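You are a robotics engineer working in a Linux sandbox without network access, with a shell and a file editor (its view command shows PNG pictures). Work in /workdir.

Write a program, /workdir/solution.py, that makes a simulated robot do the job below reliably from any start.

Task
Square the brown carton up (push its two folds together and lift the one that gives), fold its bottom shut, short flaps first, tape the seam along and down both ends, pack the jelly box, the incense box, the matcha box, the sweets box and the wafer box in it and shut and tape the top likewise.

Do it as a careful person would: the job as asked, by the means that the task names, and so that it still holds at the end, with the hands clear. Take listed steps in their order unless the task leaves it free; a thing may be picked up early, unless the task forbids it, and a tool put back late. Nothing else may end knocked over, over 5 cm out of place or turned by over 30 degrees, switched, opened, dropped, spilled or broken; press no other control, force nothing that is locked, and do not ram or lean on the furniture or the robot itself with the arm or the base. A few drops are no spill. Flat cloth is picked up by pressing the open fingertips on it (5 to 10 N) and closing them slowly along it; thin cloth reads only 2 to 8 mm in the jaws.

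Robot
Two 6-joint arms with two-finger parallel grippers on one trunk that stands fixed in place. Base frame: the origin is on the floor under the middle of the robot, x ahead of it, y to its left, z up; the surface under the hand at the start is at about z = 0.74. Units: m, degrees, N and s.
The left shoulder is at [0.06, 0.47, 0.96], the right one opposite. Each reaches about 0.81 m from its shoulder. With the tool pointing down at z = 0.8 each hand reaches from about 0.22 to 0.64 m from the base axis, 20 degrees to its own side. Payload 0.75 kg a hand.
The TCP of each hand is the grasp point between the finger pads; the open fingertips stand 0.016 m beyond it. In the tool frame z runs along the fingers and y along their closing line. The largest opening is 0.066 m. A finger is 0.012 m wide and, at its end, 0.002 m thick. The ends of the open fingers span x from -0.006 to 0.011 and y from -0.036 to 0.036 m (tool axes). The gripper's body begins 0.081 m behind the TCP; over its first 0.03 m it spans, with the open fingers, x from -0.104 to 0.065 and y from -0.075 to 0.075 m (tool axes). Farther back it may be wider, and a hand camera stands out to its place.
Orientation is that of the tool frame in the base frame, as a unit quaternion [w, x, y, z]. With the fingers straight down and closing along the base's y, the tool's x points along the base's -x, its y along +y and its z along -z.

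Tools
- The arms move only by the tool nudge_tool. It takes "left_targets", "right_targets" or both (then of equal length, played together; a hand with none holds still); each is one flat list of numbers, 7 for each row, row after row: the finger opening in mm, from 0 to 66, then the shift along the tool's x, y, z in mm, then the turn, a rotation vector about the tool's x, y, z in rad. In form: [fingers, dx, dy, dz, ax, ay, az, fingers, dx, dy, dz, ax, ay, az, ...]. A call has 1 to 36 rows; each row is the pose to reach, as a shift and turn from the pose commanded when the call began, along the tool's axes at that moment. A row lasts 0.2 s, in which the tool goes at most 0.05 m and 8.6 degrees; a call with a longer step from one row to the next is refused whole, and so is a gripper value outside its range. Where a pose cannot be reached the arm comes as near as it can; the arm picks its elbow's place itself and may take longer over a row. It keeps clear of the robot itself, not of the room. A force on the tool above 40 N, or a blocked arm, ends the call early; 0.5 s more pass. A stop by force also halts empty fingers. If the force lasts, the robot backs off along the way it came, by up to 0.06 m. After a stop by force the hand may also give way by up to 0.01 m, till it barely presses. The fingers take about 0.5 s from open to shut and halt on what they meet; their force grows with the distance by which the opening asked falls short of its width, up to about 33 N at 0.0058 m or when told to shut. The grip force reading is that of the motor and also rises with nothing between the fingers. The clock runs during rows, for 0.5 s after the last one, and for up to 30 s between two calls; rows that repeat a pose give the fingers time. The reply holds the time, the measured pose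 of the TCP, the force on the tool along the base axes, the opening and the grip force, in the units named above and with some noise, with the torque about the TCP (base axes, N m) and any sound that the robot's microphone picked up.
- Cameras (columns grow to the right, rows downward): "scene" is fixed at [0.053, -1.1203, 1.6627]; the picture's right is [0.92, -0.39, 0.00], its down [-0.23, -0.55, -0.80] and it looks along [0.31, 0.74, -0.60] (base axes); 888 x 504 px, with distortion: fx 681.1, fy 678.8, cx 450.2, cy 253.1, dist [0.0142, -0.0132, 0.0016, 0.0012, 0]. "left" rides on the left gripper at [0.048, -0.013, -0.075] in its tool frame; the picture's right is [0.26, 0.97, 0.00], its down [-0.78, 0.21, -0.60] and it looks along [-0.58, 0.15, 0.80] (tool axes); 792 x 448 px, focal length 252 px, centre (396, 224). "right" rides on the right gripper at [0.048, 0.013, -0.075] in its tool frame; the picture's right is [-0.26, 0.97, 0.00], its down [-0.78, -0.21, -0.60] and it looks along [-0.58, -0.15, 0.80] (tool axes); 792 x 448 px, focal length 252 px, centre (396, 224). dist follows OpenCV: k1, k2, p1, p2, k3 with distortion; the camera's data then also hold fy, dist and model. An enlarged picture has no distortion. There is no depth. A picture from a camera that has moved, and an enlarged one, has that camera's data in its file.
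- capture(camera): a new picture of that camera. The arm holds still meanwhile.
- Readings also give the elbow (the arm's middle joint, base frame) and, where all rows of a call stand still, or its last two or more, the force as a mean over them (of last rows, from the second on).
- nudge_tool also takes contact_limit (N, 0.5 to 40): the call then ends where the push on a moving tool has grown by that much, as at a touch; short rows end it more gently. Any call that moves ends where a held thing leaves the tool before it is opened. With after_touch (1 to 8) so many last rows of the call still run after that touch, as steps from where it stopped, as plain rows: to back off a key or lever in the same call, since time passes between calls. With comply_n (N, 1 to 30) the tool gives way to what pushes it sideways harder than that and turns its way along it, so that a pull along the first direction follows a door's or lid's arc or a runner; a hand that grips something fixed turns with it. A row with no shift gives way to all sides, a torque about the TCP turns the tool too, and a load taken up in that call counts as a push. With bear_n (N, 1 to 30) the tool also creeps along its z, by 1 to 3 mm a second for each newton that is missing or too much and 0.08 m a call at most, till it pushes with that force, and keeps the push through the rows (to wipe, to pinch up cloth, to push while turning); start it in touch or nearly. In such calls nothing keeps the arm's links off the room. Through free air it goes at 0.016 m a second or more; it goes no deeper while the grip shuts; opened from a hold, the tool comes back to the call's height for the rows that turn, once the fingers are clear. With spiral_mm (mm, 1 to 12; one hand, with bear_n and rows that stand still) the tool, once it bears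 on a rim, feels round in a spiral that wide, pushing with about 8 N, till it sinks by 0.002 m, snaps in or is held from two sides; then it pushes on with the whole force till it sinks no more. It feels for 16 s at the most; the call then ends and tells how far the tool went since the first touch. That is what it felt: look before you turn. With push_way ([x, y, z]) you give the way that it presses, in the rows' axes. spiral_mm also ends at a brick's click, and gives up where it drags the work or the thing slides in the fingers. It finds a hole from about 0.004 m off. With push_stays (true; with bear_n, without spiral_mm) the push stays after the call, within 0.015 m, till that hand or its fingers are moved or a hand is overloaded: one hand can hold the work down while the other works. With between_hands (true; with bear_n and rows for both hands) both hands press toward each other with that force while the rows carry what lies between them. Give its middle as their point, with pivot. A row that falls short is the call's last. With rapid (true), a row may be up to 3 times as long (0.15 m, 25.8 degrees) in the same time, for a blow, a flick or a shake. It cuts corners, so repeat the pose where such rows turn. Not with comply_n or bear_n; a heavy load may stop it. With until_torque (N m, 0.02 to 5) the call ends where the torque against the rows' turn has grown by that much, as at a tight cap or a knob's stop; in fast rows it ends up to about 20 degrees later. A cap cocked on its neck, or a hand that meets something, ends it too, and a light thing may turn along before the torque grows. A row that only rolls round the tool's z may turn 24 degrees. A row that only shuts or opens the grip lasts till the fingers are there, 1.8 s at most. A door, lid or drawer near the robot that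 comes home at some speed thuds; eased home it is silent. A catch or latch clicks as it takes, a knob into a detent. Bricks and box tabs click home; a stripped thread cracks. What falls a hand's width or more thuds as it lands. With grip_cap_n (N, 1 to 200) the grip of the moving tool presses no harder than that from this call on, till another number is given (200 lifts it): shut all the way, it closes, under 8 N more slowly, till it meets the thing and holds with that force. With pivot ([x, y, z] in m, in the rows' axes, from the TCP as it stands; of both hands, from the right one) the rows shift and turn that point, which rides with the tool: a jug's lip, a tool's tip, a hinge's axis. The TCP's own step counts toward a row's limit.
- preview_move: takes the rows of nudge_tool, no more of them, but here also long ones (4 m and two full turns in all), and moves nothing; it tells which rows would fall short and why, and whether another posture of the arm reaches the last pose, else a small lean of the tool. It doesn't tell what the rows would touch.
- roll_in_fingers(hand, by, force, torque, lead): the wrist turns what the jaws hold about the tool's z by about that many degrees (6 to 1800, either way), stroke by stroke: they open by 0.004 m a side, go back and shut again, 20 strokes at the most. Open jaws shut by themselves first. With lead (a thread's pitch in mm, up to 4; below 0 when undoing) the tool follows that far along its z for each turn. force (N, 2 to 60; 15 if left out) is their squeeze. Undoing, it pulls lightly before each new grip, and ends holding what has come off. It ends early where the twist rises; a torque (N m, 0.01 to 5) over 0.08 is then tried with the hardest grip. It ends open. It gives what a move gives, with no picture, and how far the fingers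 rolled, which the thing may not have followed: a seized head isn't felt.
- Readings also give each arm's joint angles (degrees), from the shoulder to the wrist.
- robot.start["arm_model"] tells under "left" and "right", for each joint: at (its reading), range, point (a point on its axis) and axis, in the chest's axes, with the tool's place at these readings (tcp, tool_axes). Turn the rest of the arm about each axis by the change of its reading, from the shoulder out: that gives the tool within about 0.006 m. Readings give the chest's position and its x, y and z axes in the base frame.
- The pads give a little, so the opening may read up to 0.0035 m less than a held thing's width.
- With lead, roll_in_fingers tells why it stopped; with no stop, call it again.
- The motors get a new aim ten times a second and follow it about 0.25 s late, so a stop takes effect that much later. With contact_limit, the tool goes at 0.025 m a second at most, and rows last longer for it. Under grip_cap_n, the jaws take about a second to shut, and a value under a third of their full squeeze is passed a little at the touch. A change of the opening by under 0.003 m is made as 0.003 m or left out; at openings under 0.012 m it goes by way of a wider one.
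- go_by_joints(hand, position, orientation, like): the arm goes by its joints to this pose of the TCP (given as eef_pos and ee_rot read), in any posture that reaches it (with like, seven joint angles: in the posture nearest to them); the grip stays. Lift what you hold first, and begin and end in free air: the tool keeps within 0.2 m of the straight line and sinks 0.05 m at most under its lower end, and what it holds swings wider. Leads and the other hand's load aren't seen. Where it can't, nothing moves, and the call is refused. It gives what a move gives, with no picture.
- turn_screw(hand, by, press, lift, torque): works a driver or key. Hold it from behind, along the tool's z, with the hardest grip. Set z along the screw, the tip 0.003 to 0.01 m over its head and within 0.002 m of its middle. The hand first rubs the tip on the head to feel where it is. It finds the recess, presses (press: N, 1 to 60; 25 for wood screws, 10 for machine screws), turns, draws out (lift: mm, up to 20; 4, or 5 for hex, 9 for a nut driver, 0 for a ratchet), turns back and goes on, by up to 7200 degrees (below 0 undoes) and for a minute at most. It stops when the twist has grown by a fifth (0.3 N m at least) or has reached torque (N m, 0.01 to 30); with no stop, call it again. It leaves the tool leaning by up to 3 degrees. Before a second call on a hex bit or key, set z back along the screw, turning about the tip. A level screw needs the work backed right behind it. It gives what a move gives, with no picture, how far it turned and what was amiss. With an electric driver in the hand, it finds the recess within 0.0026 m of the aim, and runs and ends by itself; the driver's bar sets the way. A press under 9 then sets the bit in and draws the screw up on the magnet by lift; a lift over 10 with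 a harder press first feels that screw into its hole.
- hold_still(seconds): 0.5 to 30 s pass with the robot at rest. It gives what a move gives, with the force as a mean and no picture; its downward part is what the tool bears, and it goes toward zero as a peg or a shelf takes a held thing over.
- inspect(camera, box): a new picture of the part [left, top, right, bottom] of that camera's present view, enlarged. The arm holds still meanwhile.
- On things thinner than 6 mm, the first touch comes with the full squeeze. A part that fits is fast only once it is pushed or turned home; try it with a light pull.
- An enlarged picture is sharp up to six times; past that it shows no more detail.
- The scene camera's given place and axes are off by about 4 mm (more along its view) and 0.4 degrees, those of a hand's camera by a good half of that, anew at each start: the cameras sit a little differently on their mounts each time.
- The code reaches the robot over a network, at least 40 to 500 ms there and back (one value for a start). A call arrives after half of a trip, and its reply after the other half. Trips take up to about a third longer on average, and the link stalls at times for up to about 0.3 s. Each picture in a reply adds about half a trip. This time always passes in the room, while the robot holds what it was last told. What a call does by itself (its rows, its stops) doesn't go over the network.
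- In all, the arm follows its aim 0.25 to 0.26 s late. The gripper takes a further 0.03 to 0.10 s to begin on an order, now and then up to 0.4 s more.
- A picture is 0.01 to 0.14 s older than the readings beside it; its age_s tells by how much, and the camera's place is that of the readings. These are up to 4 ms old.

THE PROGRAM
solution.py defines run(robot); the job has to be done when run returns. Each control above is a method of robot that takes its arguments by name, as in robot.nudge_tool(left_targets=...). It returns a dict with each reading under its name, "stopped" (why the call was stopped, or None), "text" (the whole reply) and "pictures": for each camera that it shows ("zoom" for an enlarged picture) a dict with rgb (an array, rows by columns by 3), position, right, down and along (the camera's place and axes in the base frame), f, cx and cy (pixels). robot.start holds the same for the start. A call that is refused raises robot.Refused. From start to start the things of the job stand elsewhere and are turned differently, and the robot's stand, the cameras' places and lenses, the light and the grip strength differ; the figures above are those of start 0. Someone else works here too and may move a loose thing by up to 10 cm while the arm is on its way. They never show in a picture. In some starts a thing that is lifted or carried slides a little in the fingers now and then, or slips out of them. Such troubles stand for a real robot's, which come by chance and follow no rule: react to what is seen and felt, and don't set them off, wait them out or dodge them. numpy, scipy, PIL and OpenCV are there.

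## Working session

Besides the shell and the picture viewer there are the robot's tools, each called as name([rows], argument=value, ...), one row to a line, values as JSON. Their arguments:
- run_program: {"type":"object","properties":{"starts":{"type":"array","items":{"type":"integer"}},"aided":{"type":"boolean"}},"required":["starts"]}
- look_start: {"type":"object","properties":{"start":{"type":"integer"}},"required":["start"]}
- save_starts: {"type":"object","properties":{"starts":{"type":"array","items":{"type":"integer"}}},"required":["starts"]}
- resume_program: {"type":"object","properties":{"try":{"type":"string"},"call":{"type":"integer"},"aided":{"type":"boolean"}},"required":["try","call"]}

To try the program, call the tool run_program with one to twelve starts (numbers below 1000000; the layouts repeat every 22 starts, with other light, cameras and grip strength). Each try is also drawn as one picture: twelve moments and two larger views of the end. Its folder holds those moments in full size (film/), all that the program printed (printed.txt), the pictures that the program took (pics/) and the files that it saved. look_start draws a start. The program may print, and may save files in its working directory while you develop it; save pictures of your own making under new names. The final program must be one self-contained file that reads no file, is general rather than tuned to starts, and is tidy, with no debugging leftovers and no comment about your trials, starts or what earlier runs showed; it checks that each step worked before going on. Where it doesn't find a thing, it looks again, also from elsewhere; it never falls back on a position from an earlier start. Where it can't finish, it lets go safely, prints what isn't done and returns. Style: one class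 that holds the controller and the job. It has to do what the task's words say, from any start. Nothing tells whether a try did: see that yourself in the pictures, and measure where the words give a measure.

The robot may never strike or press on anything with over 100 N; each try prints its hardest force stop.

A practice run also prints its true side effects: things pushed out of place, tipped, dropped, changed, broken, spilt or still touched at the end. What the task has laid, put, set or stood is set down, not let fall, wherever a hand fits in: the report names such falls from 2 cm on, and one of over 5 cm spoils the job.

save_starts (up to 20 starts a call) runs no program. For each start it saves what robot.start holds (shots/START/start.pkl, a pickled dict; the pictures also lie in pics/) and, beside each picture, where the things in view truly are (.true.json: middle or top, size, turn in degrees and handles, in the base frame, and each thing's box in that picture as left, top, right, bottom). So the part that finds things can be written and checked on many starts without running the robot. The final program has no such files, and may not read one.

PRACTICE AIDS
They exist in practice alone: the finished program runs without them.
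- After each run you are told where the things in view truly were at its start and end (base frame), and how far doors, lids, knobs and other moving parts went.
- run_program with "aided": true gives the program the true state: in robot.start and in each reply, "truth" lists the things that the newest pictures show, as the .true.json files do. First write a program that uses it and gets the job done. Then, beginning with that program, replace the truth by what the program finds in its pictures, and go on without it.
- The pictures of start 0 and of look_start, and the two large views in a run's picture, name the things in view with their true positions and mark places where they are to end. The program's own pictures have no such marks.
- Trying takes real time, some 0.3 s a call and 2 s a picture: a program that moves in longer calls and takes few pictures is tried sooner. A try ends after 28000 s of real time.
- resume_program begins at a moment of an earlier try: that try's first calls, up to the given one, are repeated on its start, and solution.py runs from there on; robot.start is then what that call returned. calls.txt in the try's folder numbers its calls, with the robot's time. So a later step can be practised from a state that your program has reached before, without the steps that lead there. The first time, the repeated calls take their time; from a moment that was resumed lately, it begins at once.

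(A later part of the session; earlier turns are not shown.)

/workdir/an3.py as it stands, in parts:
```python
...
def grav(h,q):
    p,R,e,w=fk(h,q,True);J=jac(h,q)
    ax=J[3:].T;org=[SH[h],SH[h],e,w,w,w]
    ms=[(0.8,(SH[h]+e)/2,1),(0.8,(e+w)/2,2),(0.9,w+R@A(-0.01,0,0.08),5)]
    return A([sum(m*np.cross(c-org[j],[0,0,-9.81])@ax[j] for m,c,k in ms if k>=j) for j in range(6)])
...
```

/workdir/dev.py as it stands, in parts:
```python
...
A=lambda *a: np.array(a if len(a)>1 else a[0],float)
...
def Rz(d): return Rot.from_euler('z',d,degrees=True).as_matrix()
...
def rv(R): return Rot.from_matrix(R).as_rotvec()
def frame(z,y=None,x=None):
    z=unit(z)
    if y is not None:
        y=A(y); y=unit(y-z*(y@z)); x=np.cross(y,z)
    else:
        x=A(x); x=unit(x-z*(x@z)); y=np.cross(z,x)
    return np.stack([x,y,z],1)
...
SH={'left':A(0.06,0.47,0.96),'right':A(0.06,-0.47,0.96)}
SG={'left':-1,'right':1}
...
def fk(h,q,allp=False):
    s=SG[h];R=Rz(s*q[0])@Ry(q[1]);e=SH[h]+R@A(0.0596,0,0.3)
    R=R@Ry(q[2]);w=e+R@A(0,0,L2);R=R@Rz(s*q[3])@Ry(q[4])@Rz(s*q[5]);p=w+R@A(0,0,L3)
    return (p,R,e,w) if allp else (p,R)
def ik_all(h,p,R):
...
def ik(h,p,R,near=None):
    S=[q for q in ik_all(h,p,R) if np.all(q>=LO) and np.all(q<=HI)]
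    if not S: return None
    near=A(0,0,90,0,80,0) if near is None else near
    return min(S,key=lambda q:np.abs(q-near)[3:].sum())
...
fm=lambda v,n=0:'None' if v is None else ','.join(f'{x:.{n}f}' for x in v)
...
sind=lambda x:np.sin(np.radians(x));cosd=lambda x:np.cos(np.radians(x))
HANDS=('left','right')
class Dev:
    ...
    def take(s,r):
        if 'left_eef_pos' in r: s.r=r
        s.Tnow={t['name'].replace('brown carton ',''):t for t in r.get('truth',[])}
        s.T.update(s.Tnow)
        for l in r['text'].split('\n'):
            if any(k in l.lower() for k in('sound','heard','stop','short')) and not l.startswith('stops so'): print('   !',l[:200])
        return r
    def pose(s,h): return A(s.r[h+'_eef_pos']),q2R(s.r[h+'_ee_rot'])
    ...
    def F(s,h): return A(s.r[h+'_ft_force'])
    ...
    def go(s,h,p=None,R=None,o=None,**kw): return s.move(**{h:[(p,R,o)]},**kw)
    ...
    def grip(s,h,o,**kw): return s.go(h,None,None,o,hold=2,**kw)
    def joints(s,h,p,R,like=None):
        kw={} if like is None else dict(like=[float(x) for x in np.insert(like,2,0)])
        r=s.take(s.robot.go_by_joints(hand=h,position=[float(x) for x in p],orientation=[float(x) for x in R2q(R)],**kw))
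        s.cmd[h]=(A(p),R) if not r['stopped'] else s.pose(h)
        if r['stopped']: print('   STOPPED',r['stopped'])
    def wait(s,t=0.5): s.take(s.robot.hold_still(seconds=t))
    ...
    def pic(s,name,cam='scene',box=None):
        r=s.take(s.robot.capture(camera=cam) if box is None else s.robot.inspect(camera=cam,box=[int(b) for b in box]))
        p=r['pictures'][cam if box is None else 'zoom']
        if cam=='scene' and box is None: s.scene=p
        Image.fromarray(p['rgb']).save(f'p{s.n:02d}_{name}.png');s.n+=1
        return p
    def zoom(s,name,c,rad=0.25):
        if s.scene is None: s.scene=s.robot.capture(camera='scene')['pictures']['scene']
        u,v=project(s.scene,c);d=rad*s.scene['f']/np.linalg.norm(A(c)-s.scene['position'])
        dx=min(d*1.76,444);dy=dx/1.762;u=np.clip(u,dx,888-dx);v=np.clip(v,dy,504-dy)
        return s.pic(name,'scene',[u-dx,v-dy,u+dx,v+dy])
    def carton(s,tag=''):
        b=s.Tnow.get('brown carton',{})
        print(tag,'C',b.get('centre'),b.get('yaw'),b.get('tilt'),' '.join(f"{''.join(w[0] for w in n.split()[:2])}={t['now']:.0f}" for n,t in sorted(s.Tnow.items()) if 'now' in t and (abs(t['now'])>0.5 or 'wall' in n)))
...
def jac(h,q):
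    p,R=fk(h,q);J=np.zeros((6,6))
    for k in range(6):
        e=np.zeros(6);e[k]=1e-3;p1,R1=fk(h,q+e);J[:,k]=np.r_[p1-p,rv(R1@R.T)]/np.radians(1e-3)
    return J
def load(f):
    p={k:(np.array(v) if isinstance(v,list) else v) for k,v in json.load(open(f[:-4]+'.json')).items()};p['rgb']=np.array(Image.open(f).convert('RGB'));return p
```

```bash
cd /workdir; cat > an4.py <<'E'
from dev import *
import pickle,sys
exec(open('an3.py').read().split('for h in HANDS')[0])
for h in HANDS:
    D=[l for l in L if l['h']==h]
    Q=A([np.delete(A(l['r'][h+'_joint angles']),2) for l in D]);G=A([grav(h,q) for q in Q])
    E=A([l['qc'] for l in D])-Q
    dq=A([l['qc']-ik(h,*l['prev'],l['qc']) for l in D]);S=np.tanh(dq/0.5)
    T=A([-jac(h,q).T@np.r_[l['r'][h+'_ft_force'],l['r'][h+'_moment']] for l,q in zip(D,Q)])
    for j in range(6):
        X=np.c_[G[:,j],S[:,j],S[:,j]*abs(G[:,j]),np.ones(len(D))];k=np.linalg.lstsq(X,E[:,j],rcond=1e-4)[0]
        print(h,j,'g,fr,fr*g,1',fm(k,3),'res %.2f'%np.std(X@k-E[:,j]),'G',fm([G[:,j].min(),G[:,j].max()],1))
    for l,e,t,g,s in list(zip(D,E,T,G,S))[:9]: print(fm(e,1),'|',fm(t,1),'|',fm(g,1),'|',fm(s),l['r'][h+'_ft_force'],l['r'][h+'_moment'])
E
python3 an4.py runs/008_start8
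```

```text
left 0 g,fr,fr*g,1 0.000,0.131,0.000,0.033 res 0.07 G -0.0,0.0
left 1 g,fr,fr*g,1 -0.081,0.245,0.119,-0.673 res 0.31 G 5.9,9.5
left 2 g,fr,fr*g,1 0.124,0.599,-0.011,-0.922 res 0.23 G 2.8,4.3
left 3 g,fr,fr*g,1 -0.729,0.024,0.107,-0.071 res 0.19 G -0.6,0.3
left 4 g,fr,fr*g,1 -0.478,0.393,-0.513,-0.028 res 0.12 G -0.4,0.4
left 5 g,fr,fr*g,1 -1.991,0.095,0.944,0.132 res 0.25 G -0.1,0.1
0.3,-0.3,0.1,-0.2,-0.4,0.5 | 0.4,2.1,2.1,-0.2,0.0,0.1 | -0.0,5.9,3.5,-0.2,-0.0,-0.0 | 1,1,1,1,-1,-1 [2.1, -0.8, 4.3] [-0.04, 0.14, -0.31]
-0.1,-0.3,-0.7,0.3,0.1,0.2 | -1.9,0.7,-2.9,0.9,-1.6,0.0 | 0.0,6.8,3.2,-0.4,-0.2,-0.0 | -1,1,-1,0,1,1 [-11.9, 3.6, 2.4] [0.21, -0.15, 0.21]
0.2,-2.4,-0.8,0.2,-0.1,-0.2 | 0.2,-3.9,-3.0,0.5,-0.7,-0.1 | 0.0,7.6,4.3,-0.2,0.4,0.0 | 1,-1,-1,-1,1,-1 [-0.6, 1.2, -7.5] [-0.27, -0.06, 0.16]
0.0,-1.9,0.1,0.1,-0.2,-0.3 | 0.5,-1.7,1.4,-0.3,0.5,-0.0 | -0.0,6.5,3.2,-0.2,-0.2,0.1 | -1,0,1,1,-1,-1 [6.0, -6.5, -4.9] [-0.17, 0.19, -0.19]
-0.1,-0.2,-1.2,0.2,0.4,0.1 | -3.0,-0.9,-4.6,0.5,-3.8,-0.0 | -0.0,9.2,4.1,-0.4,0.2,0.1 | 0,1,-1,-1,1,1 [-16.0, 15.1, -1.4] [-0.2, -0.17, 0.22]
-0.1,-2.6,-0.9,0.1,0.2,0.1 | -0.4,-3.5,-2.4,0.8,-0.4,0.0 | -0.0,8.6,3.9,-0.5,0.1,-0.1 | -1,-1,-1,-0,1,-1 [-2.2, 0.8, -6.7] [-0.1, -0.22, 0.2]
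0.1,-0.5,0.0,0.4,-0.4,0.0 | 0.1,2.2,1.0,-0.3,-0.2,-0.0 | 0.0,9.4,4.1,-0.2,0.3,0.0 | 1,1,0,-0,-1,1 [-0.4, 1.3, 3.9] [0.11, 0.26, -0.19]
-0.1,-1.8,0.0,0.5,0.5,-0.1 | 1.7,-2.0,1.9,-0.7,2.1,0.0 | -0.0,5.9,2.9,-0.4,-0.4,0.1 | -1,-1,1,1,1,-1 [10.1, -5.3, -5.4] [0.23, -0.11, 0.17]
0.1,-2.1,-0.8,0.3,-0.6,-0.2 | 0.4,-3.2,-2.4,0.5,-0.4,-0.1 | -0.0,6.2,3.8,-0.2,0.2,0.1 | 1,-1,-1,-1,-1,1 [1.0, 0.4, -6.1] [0.09, 0.27, -0.17]
right 0 g,fr,fr*g,1 -0.000,0.188,0.000,0.009 res 0.07 G -0.0,0.0
right 1 g,fr,fr*g,1 -0.161,0.707,0.043,-0.152 res 0.22 G 2.5,9.1
right 2 g,fr,fr*g,1 -0.012,-0.203,0.154,-0.356 res 0.29 G 3.1,4.2
right 3 g,fr,fr*g,1 -0.964,0.030,0.136,-0.072 res 0.17 G -0.4,0.4
right 4 g,fr,fr*g,1 -0.001,0.205,0.134,0.038 res 0.24 G -0.3,0.3
right 5 g,fr,fr*g,1 -1.584,0.361,-3.072,0.095 res 0.22 G -0.1,0.0
0.2,-0.3,-0.7,0.3,0.2,0.6 | -1.6,-0.2,-3.3,1.3,-1.6,0.1 | -0.0,5.7,3.1,-0.4,-0.3,-0.1 | 1,1,-1,1,1,1 [-11.4, 2.8, -1.6] [-0.26, -0.19, -0.15]
0.2,-1.0,0.3,-0.1,-0.5,-0.1 | 1.0,-2.8,-5.8,-0.2,-4.9,-0.0 | -0.0,9.1,3.6,0.1,-0.2,0.0 | 1,1,-1,-1,1,-1 [-19.9, -19.5, -3.7] [0.31, -0.14, 0.0]
-0.2,-2.1,0.3,0.4,-0.2,0.1 | 1.8,-0.4,3.5,-0.6,2.4,0.1 | -0.0,5.9,3.5,-0.4,-0.2,-0.0 | -1,-1,1,1,-1,1 [14.0, -2.3, 0.8] [-0.01, 0.17, 0.29]
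0.3,-0.3,-0.8,-0.6,0.6,0.1 | 2.3,-1.9,-4.7,-0.7,-3.9,0.0 | 0.0,8.9,3.6,0.4,-0.2,0.0 | 1,1,-1,-1,1,1 [-8.8, -21.5, -4.3] [0.31, -0.01, 0.22]
-0.3,-1.7,-0.3,0.4,0.1,-0.2 | -0.0,0.7,4.1,-0.3,2.4,-0.0 | 0.0,5.0,4.0,-0.2,0.2,-0.0 | -1,-1,1,1,-1,-1 [10.6, 6.6, 6.5] [-0.24, 0.24, 0.01]
-0.1,-1.7,0.0,-0.6,-0.2,1.3 | 0.1,-0.5,2.8,-0.2,1.2,0.1 | -0.0,3.5,3.5,-0.1,0.2,0.0 | -1,-1,1,1,-1,1 [10.0, 3.9, -1.3] [-0.09, 0.25, 0.24]
0.0,-1.3,-0.9,0.1,0.3,-0.4 | 0.2,-2.2,-2.3,0.1,-0.1,-0.0 | -0.0,3.4,3.5,-0.1,0.1,-0.0 | -0,-0,-0,-1,1,-1 [0.0, -0.4, -8.0] [0.1, -0.29, -0.07]
0.0,0.1,-1.0,0.4,0.3,0.5 | -1.0,-0.6,-3.9,0.6,-1.7,0.0 | -0.0,3.7,3.7,-0.3,-0.0,0.0 | -1,0,-1,1,1,1 [-10.6, -1.3, -5.6] [-0.08, -0.38, -0.09]
0.1,-0.3,-0.6,0.2,0.1,0.2 | -0.7,-1.5,-4.3,0.4,-3.0,0.1 | -0.0,7.5,3.8,-0.2,-0.0,0.0 | 1,1,-1,-1,1,1 [-15.5, -7.2, -7.7] [0.17, -0.16, 0.0]
```

```bash
cd /workdir
cat > dev2.py <<'E'
from dev import *
import pickle
CAL={8:{'left':([-0.2,-0.4,-0.1,0.4,-1.3,-0.1],[-0.1,0.5,0.2],[-6,0,-1]),'right':([0.6,0.2,-0.3,-3.3,0.4,-0.6],[-0.4,0,0.6],[1.6,3.7,1.5])}}
def grav(h,q):
    p,R,e,w=fk(h,q,True);r=lambda x:(x-SH[h])@Rz(SG[h]*q[0])[:,0]
    c=w+R@A(-0.01,0,0.08)
    return 9.81*(0.8*r(e)/2+0.8*(r(e)+r(w))/2+0.9*r(c))
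class D2(Dev):
    def __init__(s,robot,layout=8,state=None):
        super().__init__(robot)
        s.cal=CAL.get(layout,{h:([0]*6,[0]*3,[0]*3) for h in HANDS})
        s.goal={};s.qd={};s.sg={};s.bias={h:np.zeros(6) for h in HANDS};s.x={}
        if state:
            st=pickle.load(open(state if state.startswith('/') else __import__('glob').glob(f'/workdir/runs/{state.split(":")[0]}_*/st_{state.split(":")[1]}.pkl')[0],'rb'))
            s.cmd,s.goal,s.qd,s.sg,s.op,s.bias,s.x,s.scene=st;return
        for h in HANDS:
            s.qd[h]=s.q(h);s.sg[h]=np.zeros(6);s.sync(h)
    def save(s,name):
        pickle.dump((s.cmd,s.goal,s.qd,s.sg,s.op,s.bias,s.x,s.scene),open(f'st_{name}.pkl','wb'));print('saved',name,'t=%.1f'%s.r['clock'])
    def ff(s,h,q,sg):
        g=grav(h,q);return q+A(0,-0.15-0.15*g,-0.42,0,0,0)+sg*A(0.15,0.45+0.05*g,0.42,0.12,0.22,0.2)+s.bias[h]
    def sync(s,h,q=None):
        q=s.q(h) if q is None else q
        s.sg[h]=np.sign(q-s.q(h));s.bias[h]*=0;qc=s.ff(h,q,s.sg[h]);s.joints(h,*fk(h,qc),like=qc);s.qd[h]=q;s.goal[h]=s.tfk(h,q)
    def jump(s,h,p,R,near=None):
        q=s.tik(h,p,R,s.qd[h] if near is None else near);assert q is not None,'unreachable';s.sync(h,q)
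    def tfk(s,h,q):
        o,b,t=s.cal[h];p,R=fk(h,q+o);B=Rot.from_rotvec(np.radians(b)).as_matrix()
        return SH[h]+B@(p-SH[h])+A(t)/1000,B@R
    def tik(s,h,p,R,near=None):
        o,b,t=s.cal[h];B=Rot.from_rotvec(np.radians(b)).as_matrix()
        q=ik(h,SH[h]+B.T@(A(p)-A(t)/1000-SH[h]),B.T@R,near)
        return None if q is None else q-o
    def true(s,h): return s.tfk(h,ik(h,*s.pose(h),s.q(h)) if abs(s.q(h)[4])>5 and ik(h,*s.pose(h),s.q(h)) is not None else s.q(h))
    def P(s,h): return s.goal[h][0]
    def R(s,h): return s.goal[h][1]
    def move(s,left=None,right=None,v=0.15,w=35,hold=0,ff=True,**kw):
        ways={}
        for h,way in (('left',left),('right',right)):
            if way is None: continue
            p0,R0=s.goal[h];o=s.op[h];ways[h]=[]
            for x in way:
                p1=p0 if x[0] is None else A(x[0]);R1=R0 if len(x)<2 or x[1] is None else x[1]
                if len(x)>2 and x[2] is not None: o=x[2]
                ways[h].append((p0,R0,p1,R1,o,max(1,np.linalg.norm(p1-p0)/(v*0.2),np.degrees(np.linalg.norm(rv(R0.T@R1)))/(w*0.2))));p0,R0=p1,R1
        N=[int(np.ceil(max(ways[h][k][5] for h in ways)-1e-6)) for k in range(len(next(iter(ways.values()))))]
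        seq={h:[] for h in ways}
        for h in ways:
            q=s.qd[h];sg=s.sg[h]
            for (p0,R0,p1,R1,o,_),n in zip(ways[h],N):
                d=rv(R0.T@R1)
                for k in range(1,n+1):
                    g=(p0+(p1-p0)*k/n,R0@Rot.from_rotvec(d*k/n).as_matrix());q1=s.tik(h,*g,q)
                    assert q1 is not None and np.abs(q1-q).max()<75,f'unreachable {h} {g[0]} {q} {q1} {ik_all(h,*g)}'
                    if ff: sg=np.clip(sg+(q1-q)/0.15,-1,1)
                    q=q1;seq[h].append((*fk(h,s.ff(h,q,sg)),o,g,q,sg))
            seq[h]+=[seq[h][-1]]*hold
        return s.play(seq,**kw)
    def play(s,seq,**kw):
        out={h:[] for h in seq};prev={h:s.cmd[h] for h in seq}
        for k in range(len(next(iter(seq.values())))):
            n=int(max(max(np.linalg.norm(seq[h][k][0]-prev[h][0])/0.049,np.degrees(np.linalg.norm(rv(prev[h][1].T@seq[h][k][1])))/8.4) for h in seq))+1
            for h in seq:
                p0,R0=prev[h];p1,R1=seq[h][k][:2];d=rv(R0.T@R1)
                out[h]+=[(p0+(p1-p0)*j/n,R0@Rot.from_rotvec(d*j/n).as_matrix(),*seq[h][k][2:]) for j in range(1,n+1)];prev[h]=(p1,R1)
        for k in range(0,len(next(iter(out.values()))),36):
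            args={}
            for h in out:
                p0,R0=s.cmd[h];fl=[]
                for p,R,o,*_ in out[h][k:k+36]: fl+=[float(o),*map(float,R0.T@(p-p0)*1000),*map(float,rv(R0.T@R))]
                args[h+'_targets']=fl
            r=s.take(s.robot.nudge_tool(**args,**kw))
            for h in out:
                p,R,s.op[h],s.goal[h],s.qd[h],s.sg[h]=out[h][k:k+36][-1];s.cmd[h]=(p,R)
                if r['stopped']: s.cmd[h]=s.pose(h);s.goal[h]=s.true(h);s.qd[h]=s.q(h)
            if r['stopped']: return False
        return True
    def rel(s,h,d,**kw): return s.go(h,s.P(h)+A(d),**kw)
    def both(s,dl,dr,**kw): return s.move(left=[(s.P('left')+A(dl),)],right=[(s.P('right')+A(dr),)],**kw)
    def fix(s,*hs):
        seq={}
        for h in hs:
            q=ik(h,*s.pose(h),s.q(h));e=s.qd[h]-q;m=np.abs(e)>A(.08,.1,.1,.3,.2,.4)
            same=m&(np.sign(e)==np.sign(s.sg[h]));s.bias[h]=s.bias[h]+same*e
            sg=np.where(m,np.sign(e),s.sg[h]);seq[h]=[(*fk(h,s.ff(h,s.qd[h],sg)),s.op[h],s.goal[h],s.qd[h],sg)]*2
        s.play(seq)
    def show(s,tag='',hs=HANDS,q=False):
        for h in hs:
            p,R=s.true(h);print(f"{tag} {h[0]} p={fm(p*1000)} e={fm((p-s.P(h))*1000)} r={fm(np.degrees(rv(R@s.R(h).T)))} F={fm(s.F(h))} o={s.r[h+'_opening']*1000:.0f}"+(f" q={fm(s.q(h))}" if q else ''))
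def tipz(R,o=66):
    "depth of the lowest fingertip point below the TCP"
    return max(-(R@A(x,y*(o/2000+0.003),0.016))[2] for x in(-.006,.008) for y in(-1,1))
E
cat > solution.py <<'E'
import sys;sys.path.insert(0,'/workdir')
from dev2 import *
def run(robot):
    d=D2(robot)
    c=A(0.426,-0.128,0.74);u=Rz(-98)@A(1,0,0);v=np.cross(Z,u)
    RL=frame(u*sind(35)-Z*cosd(35),v)
    RR=frame(-u*sind(25)-Z*cosd(25),-v)
    a=c-0.135*u+Z*tipz(RL)-u*0.009;b=c+0.285*u+Z*tipz(RR)+u*0.007
    d.move(left=[(a+0.15*Z,RL),(a+0.015*Z,RL)],right=[(b+0.15*Z,RR),(b+0.015*Z,RR)],hold=1)
    d.show('above');d.fix(*HANDS);d.show('fix')
    d.both(-0.014*Z,-0.014*Z,v=0.03);d.show('dn')
    d.both(0.02*u,-0.02*u,v=0.03);d.show('in');d.carton()
    for k in range(3):
        d.rel('right',-0.005*u,v=0.03);d.show('in');d.carton()
    d.pic('push','right');d.pic('push','left');d.save('push')
    b0=d.P('right')
    for th in (5,10,20,30,45,60,75,90,100):
        d.go('right',b0+0.15*(u*(cosd(th)-1)+Z*sind(th)*(1 if th<25 else 0.9)),v=0.05);d.show(th,['right']);d.carton()
        if th in (20,60,100): d.zoom('arc',c+0.07*u+0.05*Z,0.2)
    d.both(-0.05*u+0.05*Z,0.1*u+0.05*Z,v=0.04)
    d.carton();d.wait(3);d.carton();d.zoom('end',c+0.07*u+0.05*Z,0.2)
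E
```

```text
(no output)
```

run_program(starts=[8], aided=true)

```text
start 8: the program ran to its end; ended at 36 s after 26 calls; force stops 1, the hardest at 46 N; side effects: none; picture: runs/009_start8/film.png
truly, at the start (base frame, m): brown carton middle [0.426, -0.128, 0.742], turned -98.0 degrees; jelly box middle [0.347, 0.07, 0.756], turned -83.0 degrees; brown carton inside top [0.382, -0.122, 0.818], turned -98.0 degrees; incense box middle [0.429, 0.1, 0.754], turned -92.0 degrees; matcha box middle [0.618, 0.038, 0.759], turned 87.0 degrees; sweets box middle [0.495, 0.241, 0.756], turned -131.0 degrees; wafer box middle [0.618, 0.15, 0.758], turned 24.0 degrees; brown carton left bottom flap middle [0.347, -0.081, 0.748], turned to 0.0 degrees (shut 90.0, open 0.0); brown carton front bottom flap middle [0.338, -0.116, 0.742], turned to 0.0 degrees (shut 90.0, open 0.0); brown carton left wall middle [0.431, -0.094, 0.748], turned to 2.0 degrees (shut 90.0, open 0.0); brown carton back bottom flap middle [0.316, -0.264, 0.751], turned to 0.0 degrees (shut 90.0, open 0.0); brown carton back wall middle [0.404, -0.277, 0.751], turned to 178.0 degrees (shut 90.0, open 0.0); brown carton right bottom flap middle [0.315, -0.299, 0.744], turned to -0.0 degrees (shut 90.0, open 0.0); brown carton left top flap middle [0.515, -0.106, 0.748], turned to 0.0 degrees (shut 90.0, open 0.0); brown carton front top flap middle [0.514, -0.141, 0.742], turned to 0.0 degrees (shut 90.0, open 0.0); brown carton right wall middle [0.399, -0.312, 0.744], turned to 2.0 degrees (shut 90.0, open 0.0)
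truly, at the end (base frame, m): brown carton middle [0.426, -0.128, 0.742], turned -98.0 degrees; jelly box middle [0.347, 0.07, 0.756], turned -83.0 degrees; brown carton inside top [0.382, -0.122, 0.818], turned -98.0 degrees; incense box middle [0.429, 0.1, 0.754], turned -92.0 degrees; matcha box middle [0.618, 0.038, 0.759], turned 87.0 degrees; sweets box middle [0.495, 0.241, 0.756], turned -131.0 degrees; wafer box middle [0.618, 0.15, 0.758], turned 24.0 degrees; brown carton left wall middle [0.431, -0.094, 0.748], turned to 2.0 degrees (shut 90.0, open 0.0); brown carton left top flap middle [0.515, -0.106, 0.748], turned to 0.0 degrees (shut 90.0, open 0.0); brown carton left bottom flap middle [0.347, -0.081, 0.748], turned to 0.0 degrees (shut 90.0, open 0.0); brown carton back wall middle [0.404, -0.277, 0.751], turned to 178.0 degrees (shut 90.0, open 0.0); brown carton right wall middle [0.399, -0.312, 0.744], turned to 2.0 degrees (shut 90.0, open 0.0); brown carton front top flap middle [0.514, -0.141, 0.742], turned to 0.0 degrees (shut 90.0, open 0.0); brown carton right bottom flap middle [0.315, -0.299, 0.744], turned to -0.0 degrees (shut 90.0, open 0.0); brown carton right top flap middle [0.483, -0.324, 0.744], turned to -0.0 degrees (shut 90.0, open 0.0); brown carton back bottom flap middle [0.316, -0.264, 0.751], turned to 0.0 degrees (shut 90.0, open 0.0)
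truly, parts that move: brown carton left bottom flap turns from 90 (shut) to 0 (open) degrees: 0 at the start, 0 to 0 on the way, 0 at the end; brown carton front bottom flap turns from 90 (shut) to 0 (open) degrees: 0 at the start, 0 to 0 on the way, 0 at the end; brown carton left wall turns from 90 (shut) to 0 (open) degrees: 2 at the start, 2 to 2 on the way, 2 at the end; brown carton back bottom flap turns from 90 (shut) to 0 (open) degrees: 0 at the start, 0 to 0 on the way, 0 at the end; brown carton back wall turns from 90 (shut) to 0 (open) degrees: 178 at the start, 178 to 178 on the way, 178 at the end; brown carton right bottom flap turns from 90 (shut) to 0 (open) degrees: -0 at the start, -0 to -0 on the way, -0 at the end; brown carton left top flap turns from 90 (shut) to 0 (open) degrees: 0 at the start, 0 to 0 on the way, 0 at the end; brown carton front top flap turns from 90 (shut) to 0 (open) degrees: 0 at the start, 0 to 0 on the way, 0 at the end
above l p=446,15,774 e=0,0,1 r=-0,-0,-0 F=-8,7,4 o=66
above r p=387,-418,774 e=1,-1,2 r=0,-0,0 F=4,-1,4 o=66
fix l p=448,14,774 e=2,-1,1 r=-0,-0,-0 F=-14,11,4 o=66
fix r p=385,-417,772 e=-0,0,-1 r=-0,-0,0 F=4,-1,4 o=66
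dn l p=448,14,760 e=2,-1,1 r=-0,-0,-0 F=-14,11,6 o=66
dn r p=384,-416,760 e=-2,1,1 r=-0,0,1 F=-8,-1,12 o=66
   ! stopped in row 4 (right hand): the force on the tool passed its limit at 46 N (the readings are from after the stop); the commanded pose is now the measured one
in l p=445,2,759 e=0,0,0 r=0,0,0 F=10,-9,-1 o=66
in r p=385,-415,760 e=0,0,0 r=0,0,0 F=-0,1,-0 o=66
 C [0.426, -0.128, 0.742] -98.0 0 bw=178 lw=2 rw=2
in l p=445,2,759 e=-0,-0,0 r=0,-0,0 F=9,-9,-0 o=66
in r p=387,-411,761 e=2,-1,1 r=0,-0,-0 F=-6,-1,2 o=66
 C [0.426, -0.128, 0.742] -98.0 0 bw=178 lw=2 rw=2
in l p=445,2,759 e=-0,0,0 r=0,-0,0 F=9,-9,-1 o=66
in r p=389,-406,761 e=3,-1,1 r=-0,-0,-0 F=-5,-2,3 o=66
 C [0.426, -0.128, 0.742] -98.0 0 bw=178 lw=2 rw=2
in l p=445,2,759 e=-0,0,0 r=0,-0,0 F=8,-10,-0 o=66
in r p=389,-401,761 e=2,-1,1 r=-0,-0,-0 F=-6,-1,3 o=66
 C [0.426, -0.128, 0.742] -98.0 0 bw=178 lw=2 rw=2
saved push t=13.4
5 r p=391,-400,776 e=4,-1,2 r=-0,-1,-0 F=7,-0,-8 o=66
 C [0.426, -0.128, 0.742] -98.0 0 bw=178 lw=2 rw=2
10 r p=390,-399,787 e=3,-1,1 r=-0,-0,-0 F=2,-1,-9 o=66
 C [0.426, -0.128, 0.742] -98.0 0 bw=178 lw=2 rw=2
20 r p=390,-392,812 e=2,-1,1 r=-0,-0,-0 F=-3,-0,-10 o=66
 C [0.426, -0.128, 0.742] -98.0 0 bw=178 lw=2 rw=2
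30 r p=391,-381,829 e=2,-1,1 r=-0,-1,-0 F=-3,-0,-9 o=66
 C [0.426, -0.128, 0.742] -98.0 0 bw=178 lw=2 rw=2
45 r p=394,-357,857 e=1,-1,1 r=-0,-0,-1 F=-2,-0,-9 o=66
 C [0.426, -0.128, 0.742] -98.0 0 bw=178 lw=2 rw=2
60 r p=399,-327,878 e=1,-1,0 r=-0,-0,-0 F=-2,-1,-8 o=66
 C [0.426, -0.128, 0.742] -98.0 0 bw=178 lw=2 rw=2
75 r p=404,-291,894 e=1,-1,3 r=-0,-1,0 F=-10,-3,0 o=66
 C [0.426, -0.128, 0.742] -98.0 0 bw=178 lw=2 rw=2
90 r p=410,-253,899 e=2,-2,3 r=0,-1,-0 F=-10,-6,0 o=66
 C [0.426, -0.128, 0.742] -98.0 0 bw=178 lw=2 rw=2
100 r p=412,-228,897 e=1,-2,4 r=-0,-1,-0 F=-10,-6,0 o=66
 C [0.426, -0.128, 0.742] -98.0 0 bw=178 lw=2 rw=2
 C [0.426, -0.128, 0.742] -98.0 0 bw=178 lw=2 rw=2
 C [0.426, -0.128, 0.742] -98.0 0 bw=178 lw=2 rw=2
```

```bash
cd /workdir; ./vw 3 520
```

```text
/workdir/runs/009_start8 6
```

View /workdir/v/a.png

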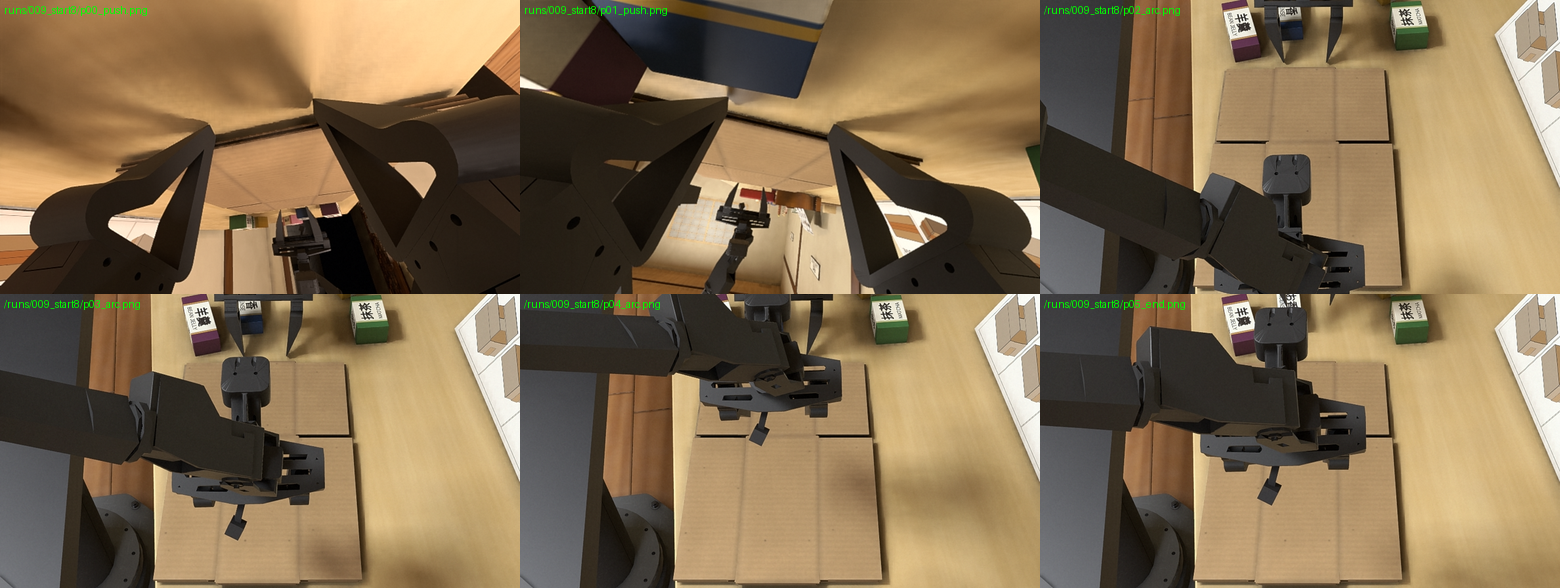

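```bash
cd /workdir
cat > solution.py <<'E'
import sys;sys.path.insert(0,'/workdir')
from dev2 import *
def run(robot):
    d=D2(robot)
    c=A(0.426,-0.128,0.74);u=Rz(-98)@A(1,0,0);v=np.cross(Z,u)
    RL=frame(u*sind(35)-Z*cosd(35),v)
    RR=frame(-u*sind(25)-Z*cosd(25),-v)
    a=c-0.118*u+Z*tipz(RL)-u*0.012;b=c+0.28*u+Z*tipz(RR)+u*0.007
    d.move(left=[(a+0.15*Z,RL),(a+0.015*Z,RL)],right=[(b+0.15*Z,RR),(b+0.015*Z,RR)],hold=1)
    d.both(-0.017*Z,-0.011*Z,v=0.03);d.show('dn')
    d.rel('right',-0.025*u,v=0.03);d.show('in');d.carton()
    for k in range(3):
        d.rel('right',-0.005*u,v=0.03);d.show('in',['right']);d.carton()
    d.pic('push','right');d.pic('push','left');d.save('push')
    b0=d.P('right')
    for th in (5,10,20,30,45,60,75,90,100):
        d.go('right',b0+0.15*(u*(cosd(th)-1)+Z*sind(th)*(1 if th<25 else 0.9)),v=0.05);d.show(th,['right']);d.carton()
        if th in (20,60,100): d.zoom('arc',c+0.07*u+0.05*Z,0.2)
    d.both(-0.05*u+0.05*Z,0.1*u+0.05*Z,v=0.04)
    d.carton();d.wait(3);d.carton();d.zoom('end',c+0.07*u+0.05*Z,0.2)
E
```

```text
(no output)
```

run_program(starts=[8], aided=true)

```text
start 8: the program ran to its end; ended at 35 s after 25 calls; force stops 1, the hardest at 40 N; side effects: none; picture: runs/010_start8/film.png
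truly, at the start (base frame, m): brown carton middle [0.426, -0.128, 0.742], turned -98.0 degrees; jelly box middle [0.347, 0.07, 0.756], turned -83.0 degrees; brown carton inside top [0.382, -0.122, 0.818], turned -98.0 degrees; incense box middle [0.429, 0.1, 0.754], turned -92.0 degrees; matcha box middle [0.618, 0.038, 0.759], turned 87.0 degrees; sweets box middle [0.495, 0.241, 0.756], turned -131.0 degrees; wafer box middle [0.618, 0.15, 0.758], turned 24.0 degrees; brown carton left bottom flap middle [0.347, -0.081, 0.748], turned to 0.0 degrees (shut 90.0, open 0.0); brown carton front bottom flap middle [0.338, -0.116, 0.742], turned to 0.0 degrees (shut 90.0, open 0.0); brown carton left wall middle [0.431, -0.094, 0.748], turned to 2.0 degrees (shut 90.0, open 0.0); brown carton back bottom flap middle [0.316, -0.264, 0.751], turned to 0.0 degrees (shut 90.0, open 0.0); brown carton back wall middle [0.404, -0.277, 0.751], turned to 178.0 degrees (shut 90.0, open 0.0); brown carton right bottom flap middle [0.315, -0.299, 0.744], turned to -0.0 degrees (shut 90.0, open 0.0); brown carton left top flap middle [0.515, -0.106, 0.748], turned to 0.0 degrees (shut 90.0, open 0.0); brown carton front top flap middle [0.514, -0.141, 0.742], turned to 0.0 degrees (shut 90.0, open 0.0); brown carton right wall middle [0.399, -0.312, 0.744], turned to 2.0 degrees (shut 90.0, open 0.0)
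truly, at the end (base frame, m): brown carton middle [0.454, -0.105, 0.742], turned -95.0 degrees; jelly box middle [0.347, 0.073, 0.756], turned -83.0 degrees; brown carton inside top [0.41, -0.101, 0.819], turned -95.0 degrees; incense box middle [0.428, 0.101, 0.754], turned -93.0 degrees; matcha box middle [0.618, 0.038, 0.759], turned 87.0 degrees; sweets box middle [0.495, 0.241, 0.756], turned -131.0 degrees; wafer box middle [0.618, 0.15, 0.758], turned 24.0 degrees; brown carton left wall middle [0.459, -0.058, 0.785], turned to 31.7 degrees (shut 90.0, open 0.0); brown carton left bottom flap middle [0.374, -0.05, 0.784], turned to 1.6 degrees (shut 90.0, open 0.0); brown carton left top flap middle [0.543, -0.066, 0.785], turned to -0.0 degrees (shut 90.0, open 0.0); brown carton back wall middle [0.442, -0.232, 0.824], turned to 148.3 degrees (shut 90.0, open 0.0); brown carton back bottom flap middle [0.354, -0.223, 0.824], turned to 0.0 degrees (shut 90.0, open 0.0); brown carton right wall middle [0.438, -0.279, 0.782], turned to 31.7 degrees (shut 90.0, open 0.0); brown carton right bottom flap middle [0.353, -0.271, 0.781], turned to -0.7 degrees (shut 90.0, open 0.0); brown carton front bottom flap middle [0.366, -0.096, 0.742], turned to -0.0 degrees (shut 90.0, open 0.0); brown carton front top flap middle [0.543, -0.113, 0.742], turned to 0.1 degrees (shut 90.0, open 0.0)
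truly, parts that move: brown carton left bottom flap turns from 90 (shut) to 0 (open) degrees: 0 at the start, 0 to 1.7 on the way, 1.6 at the end; brown carton front bottom flap turns from 90 (shut) to 0 (open) degrees: 0 at the start, 0 to 0 on the way, -0 at the end; brown carton left wall turns from 90 (shut) to 0 (open) degrees: 2 at the start, 2 to 86.3 on the way, 31.7 at the end; brown carton back bottom flap turns from 90 (shut) to 0 (open) degrees: 0 at the start, 0 to 0 on the way, 0 at the end; brown carton back wall turns from 90 (shut) to 0 (open) degrees: 178 at the start, 93.7 to 178 on the way, 148.3 at the end; brown carton right bottom flap turns from 90 (shut) to 0 (open) degrees: -0 at the start, -0.7 to -0 on the way, -0.7 at the end; brown carton left top flap turns from 90 (shut) to 0 (open) degrees: 0 at the start, 0 to 0 on the way, -0 at the end; brown carton front top flap turns from 90 (shut) to 0 (open) degrees: 0 at the start, 0 to 0.1 on the way, 0.1 at the end
dn l p=445,1,759 e=0,0,4 r=-0,-0,-0 F=-14,12,8 o=66
dn r p=387,-412,763 e=1,-0,1 r=0,-0,0 F=-4,0,6 o=66
in l p=445,1,760 e=1,-0,4 r=-0,-0,-0 F=-12,11,7 o=66
in r p=392,-389,762 e=3,-1,0 r=-0,-0,-0 F=-9,-2,6 o=66
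 C [0.426, -0.124, 0.742] -98.0 0 bw=178 lw=2 rw=2
in r p=392,-385,762 e=2,-2,0 r=-0,-0,-0 F=-9,-3,6 o=66
 C [0.427, -0.119, 0.742] -98.0 0 bw=178 lw=2 rw=2
in r p=394,-383,763 e=3,-5,1 r=-0,-1,-0 F=-9,-7,5 o=66
 C [0.428, -0.118, 0.742] -98.0 0 bw=178 lw=2 rw=2
in r p=395,-380,761 e=3,-8,-0 r=-1,-1,-0 F=-9,-11,5 o=66
 C [0.431, -0.116, 0.742] -98.0 0 bw=178 lw=2 rw=2
saved push t=12.4
5 r p=393,-379,772 e=1,-7,-3 r=-1,0,-0 F=-0,-8,-9 o=66
 C [0.432, -0.115, 0.744] -98.0 1 bw=178 lw=2 rw=2
10 r p=393,-377,784 e=1,-7,-3 r=-1,0,0 F=-4,-8,-8 o=66
 C [0.433, -0.114, 0.748] -97.0 3 bw=178 lw=2 rw=2
20 r p=395,-374,810 e=2,-11,-3 r=-1,-0,-0 F=-4,-12,-8 o=66
 C [0.434, -0.113, 0.755] -97.0 7 bw=178 lw=2 rw=2
30 r p=397,-368,827 e=2,-16,-3 r=-2,-1,0 F=-5,-19,-5 o=66
 C [0.438, -0.11, 0.76] -97.0 10 bw=178 lw=2 rw=2
45 r p=400,-335,857 e=2,-6,-0 r=-1,-1,-0 F=-3,-7,-5 o=66
 C [0.441, -0.11, 0.742] -97.0 0 bw=138 lw=42 rw=42
60 r p=406,-304,884 e=4,-6,5 r=-0,-1,-0 F=-5,-9,1 o=66
 C [0.442, -0.111, 0.742] -96.0 0 bw=122 lw=58 rw=58
75 r p=412,-264,902 e=5,-2,10 r=0,-2,0 F=-12,-10,10 o=66
 C [0.442, -0.112, 0.742] -96.0 0 bw=105 lw=75 rw=75
90 r p=419,-238,907 e=7,-14,10 r=-1,-2,-0 F=-22,-26,15 o=66
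 C [0.448, -0.11, 0.742] -97.0 0 bw=95 lb=1 lw=85 rw=85
   ! stopped in row 3 (right hand): the force on the tool passed its limit at 40 N (the readings are from after the stop); the commanded pose is now the measured one
100 r p=423,-233,907 e=0,0,0 r=0,0,0 F=5,3,4 o=66
 C [0.451, -0.109, 0.742] -97.0 0 bw=94 lb=2 lw=86 rb=-1 rw=86
 C [0.454, -0.105, 0.742] -95.0 0 bw=148 lb=2 lw=32 rb=-1 rw=32
 C [0.454, -0.105, 0.742] -95.0 0 bw=148 lb=2 lw=32 rb=-1 rw=32
```

```bash
cd /workdir; ./vw 3 520
```

```text
/workdir/runs/010_start8 6
```

View /workdir/v/a.png

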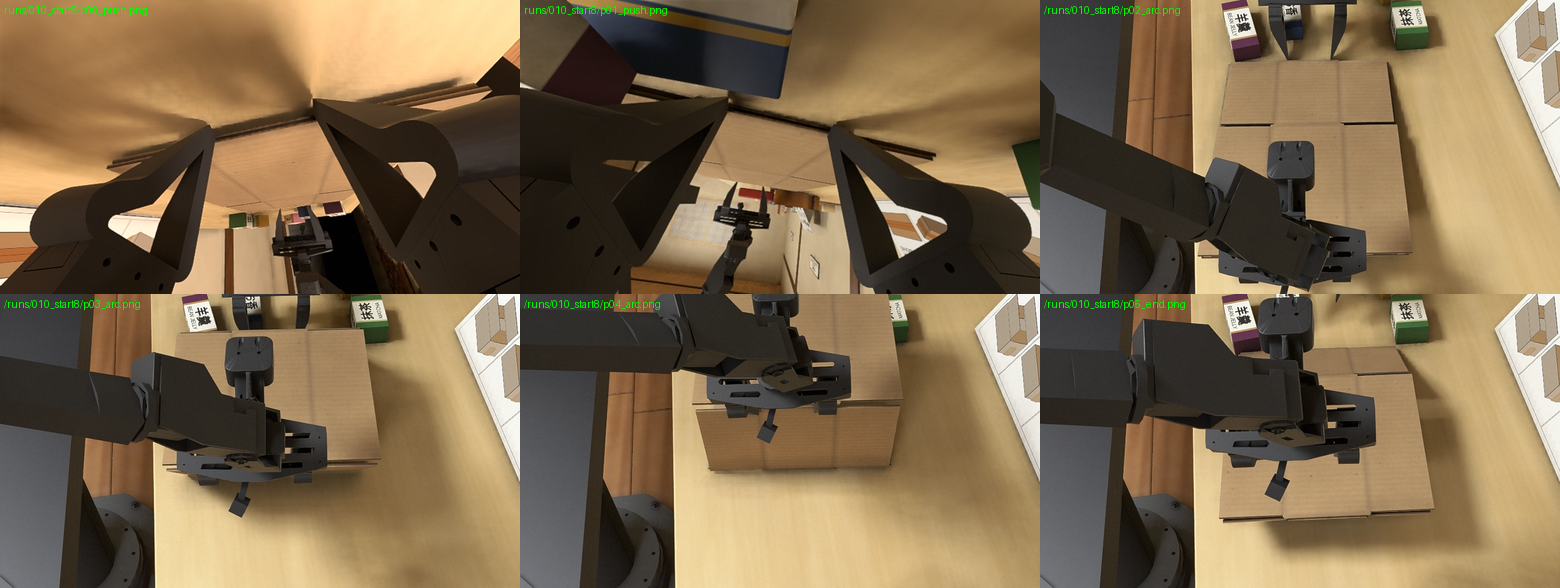

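```bash
cd /workdir
tail -3 runs/010_start8/calls.txt
cat > solution.py <<'E'
import sys;sys.path.insert(0,'/workdir')
from dev2 import *
def run(robot):
    d=D2(robot)
    c=A(0.454,-0.105,0.74);u=Rz(-95)@A(1,0,0);v=np.cross(Z,u)
    RL=frame(u*sind(35)-Z*cosd(35),v)
    a=c-0.116*u+Z*tipz(RL)-u*0.012
    def B(th,extra=0):
        ph=th/2+8;R=frame(-u*cosd(ph)-Z*sind(ph),x=-v)
        p=c+u*(0.11+0.15*cosd(th))+Z*(0.003+0.15*sind(th))
        return (p+R[:,2]*(0.016/np.tan(np.radians(th/2))-0.016-0.003+extra),R,30)
    print(d.tik('right',*B(32)[:2]),d.tik('right',*B(150)[:2]))
    d.rel('right',0.08*u)
    d.jump('right',B(32,-0.09)[0]+0.03*Z,B(32)[1])
    d.move(left=[(a+0.03*Z,RL),(a,RL)]);d.grip('right',30)
    d.move(right=[B(32,-0.08),B(32)],v=0.05)
    d.show('in');d.carton()
    for th in (45,60,75):
        d.move(right=[B(th,0.002)],v=0.05);d.show(th,['right']);d.carton()
    d.move(right=[B(80,0.006)],v=0.05);d.show(th,['right']);d.carton()
    d.rel('left',-0.02*u+0.02*Z);d.rel('left',-0.12*u+0.15*Z);d.carton();d.zoom('a',c+0.07*u+0.05*Z,0.2);d.save('a')
    for th in (95,110,125,140):
        d.move(right=[B(th,0.006)],v=0.05);d.show(th,['right']);d.carton()
    d.zoom('b',c+0.05*Z,0.2)
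    for th in (130,115,100,85):
        d.move(right=[B(th,0.0)],v=0.05);d.show(th,['right']);d.carton()
    d.move(right=[B(85,-0.08)],v=0.05)
    d.carton();d.wait(10);d.carton();d.zoom('end',c+0.05*Z,0.2);d.save('end')
E
```

```text
23 30.5 s nudge_tool
24 34.2 s hold_still
25 34.4 s inspect
```

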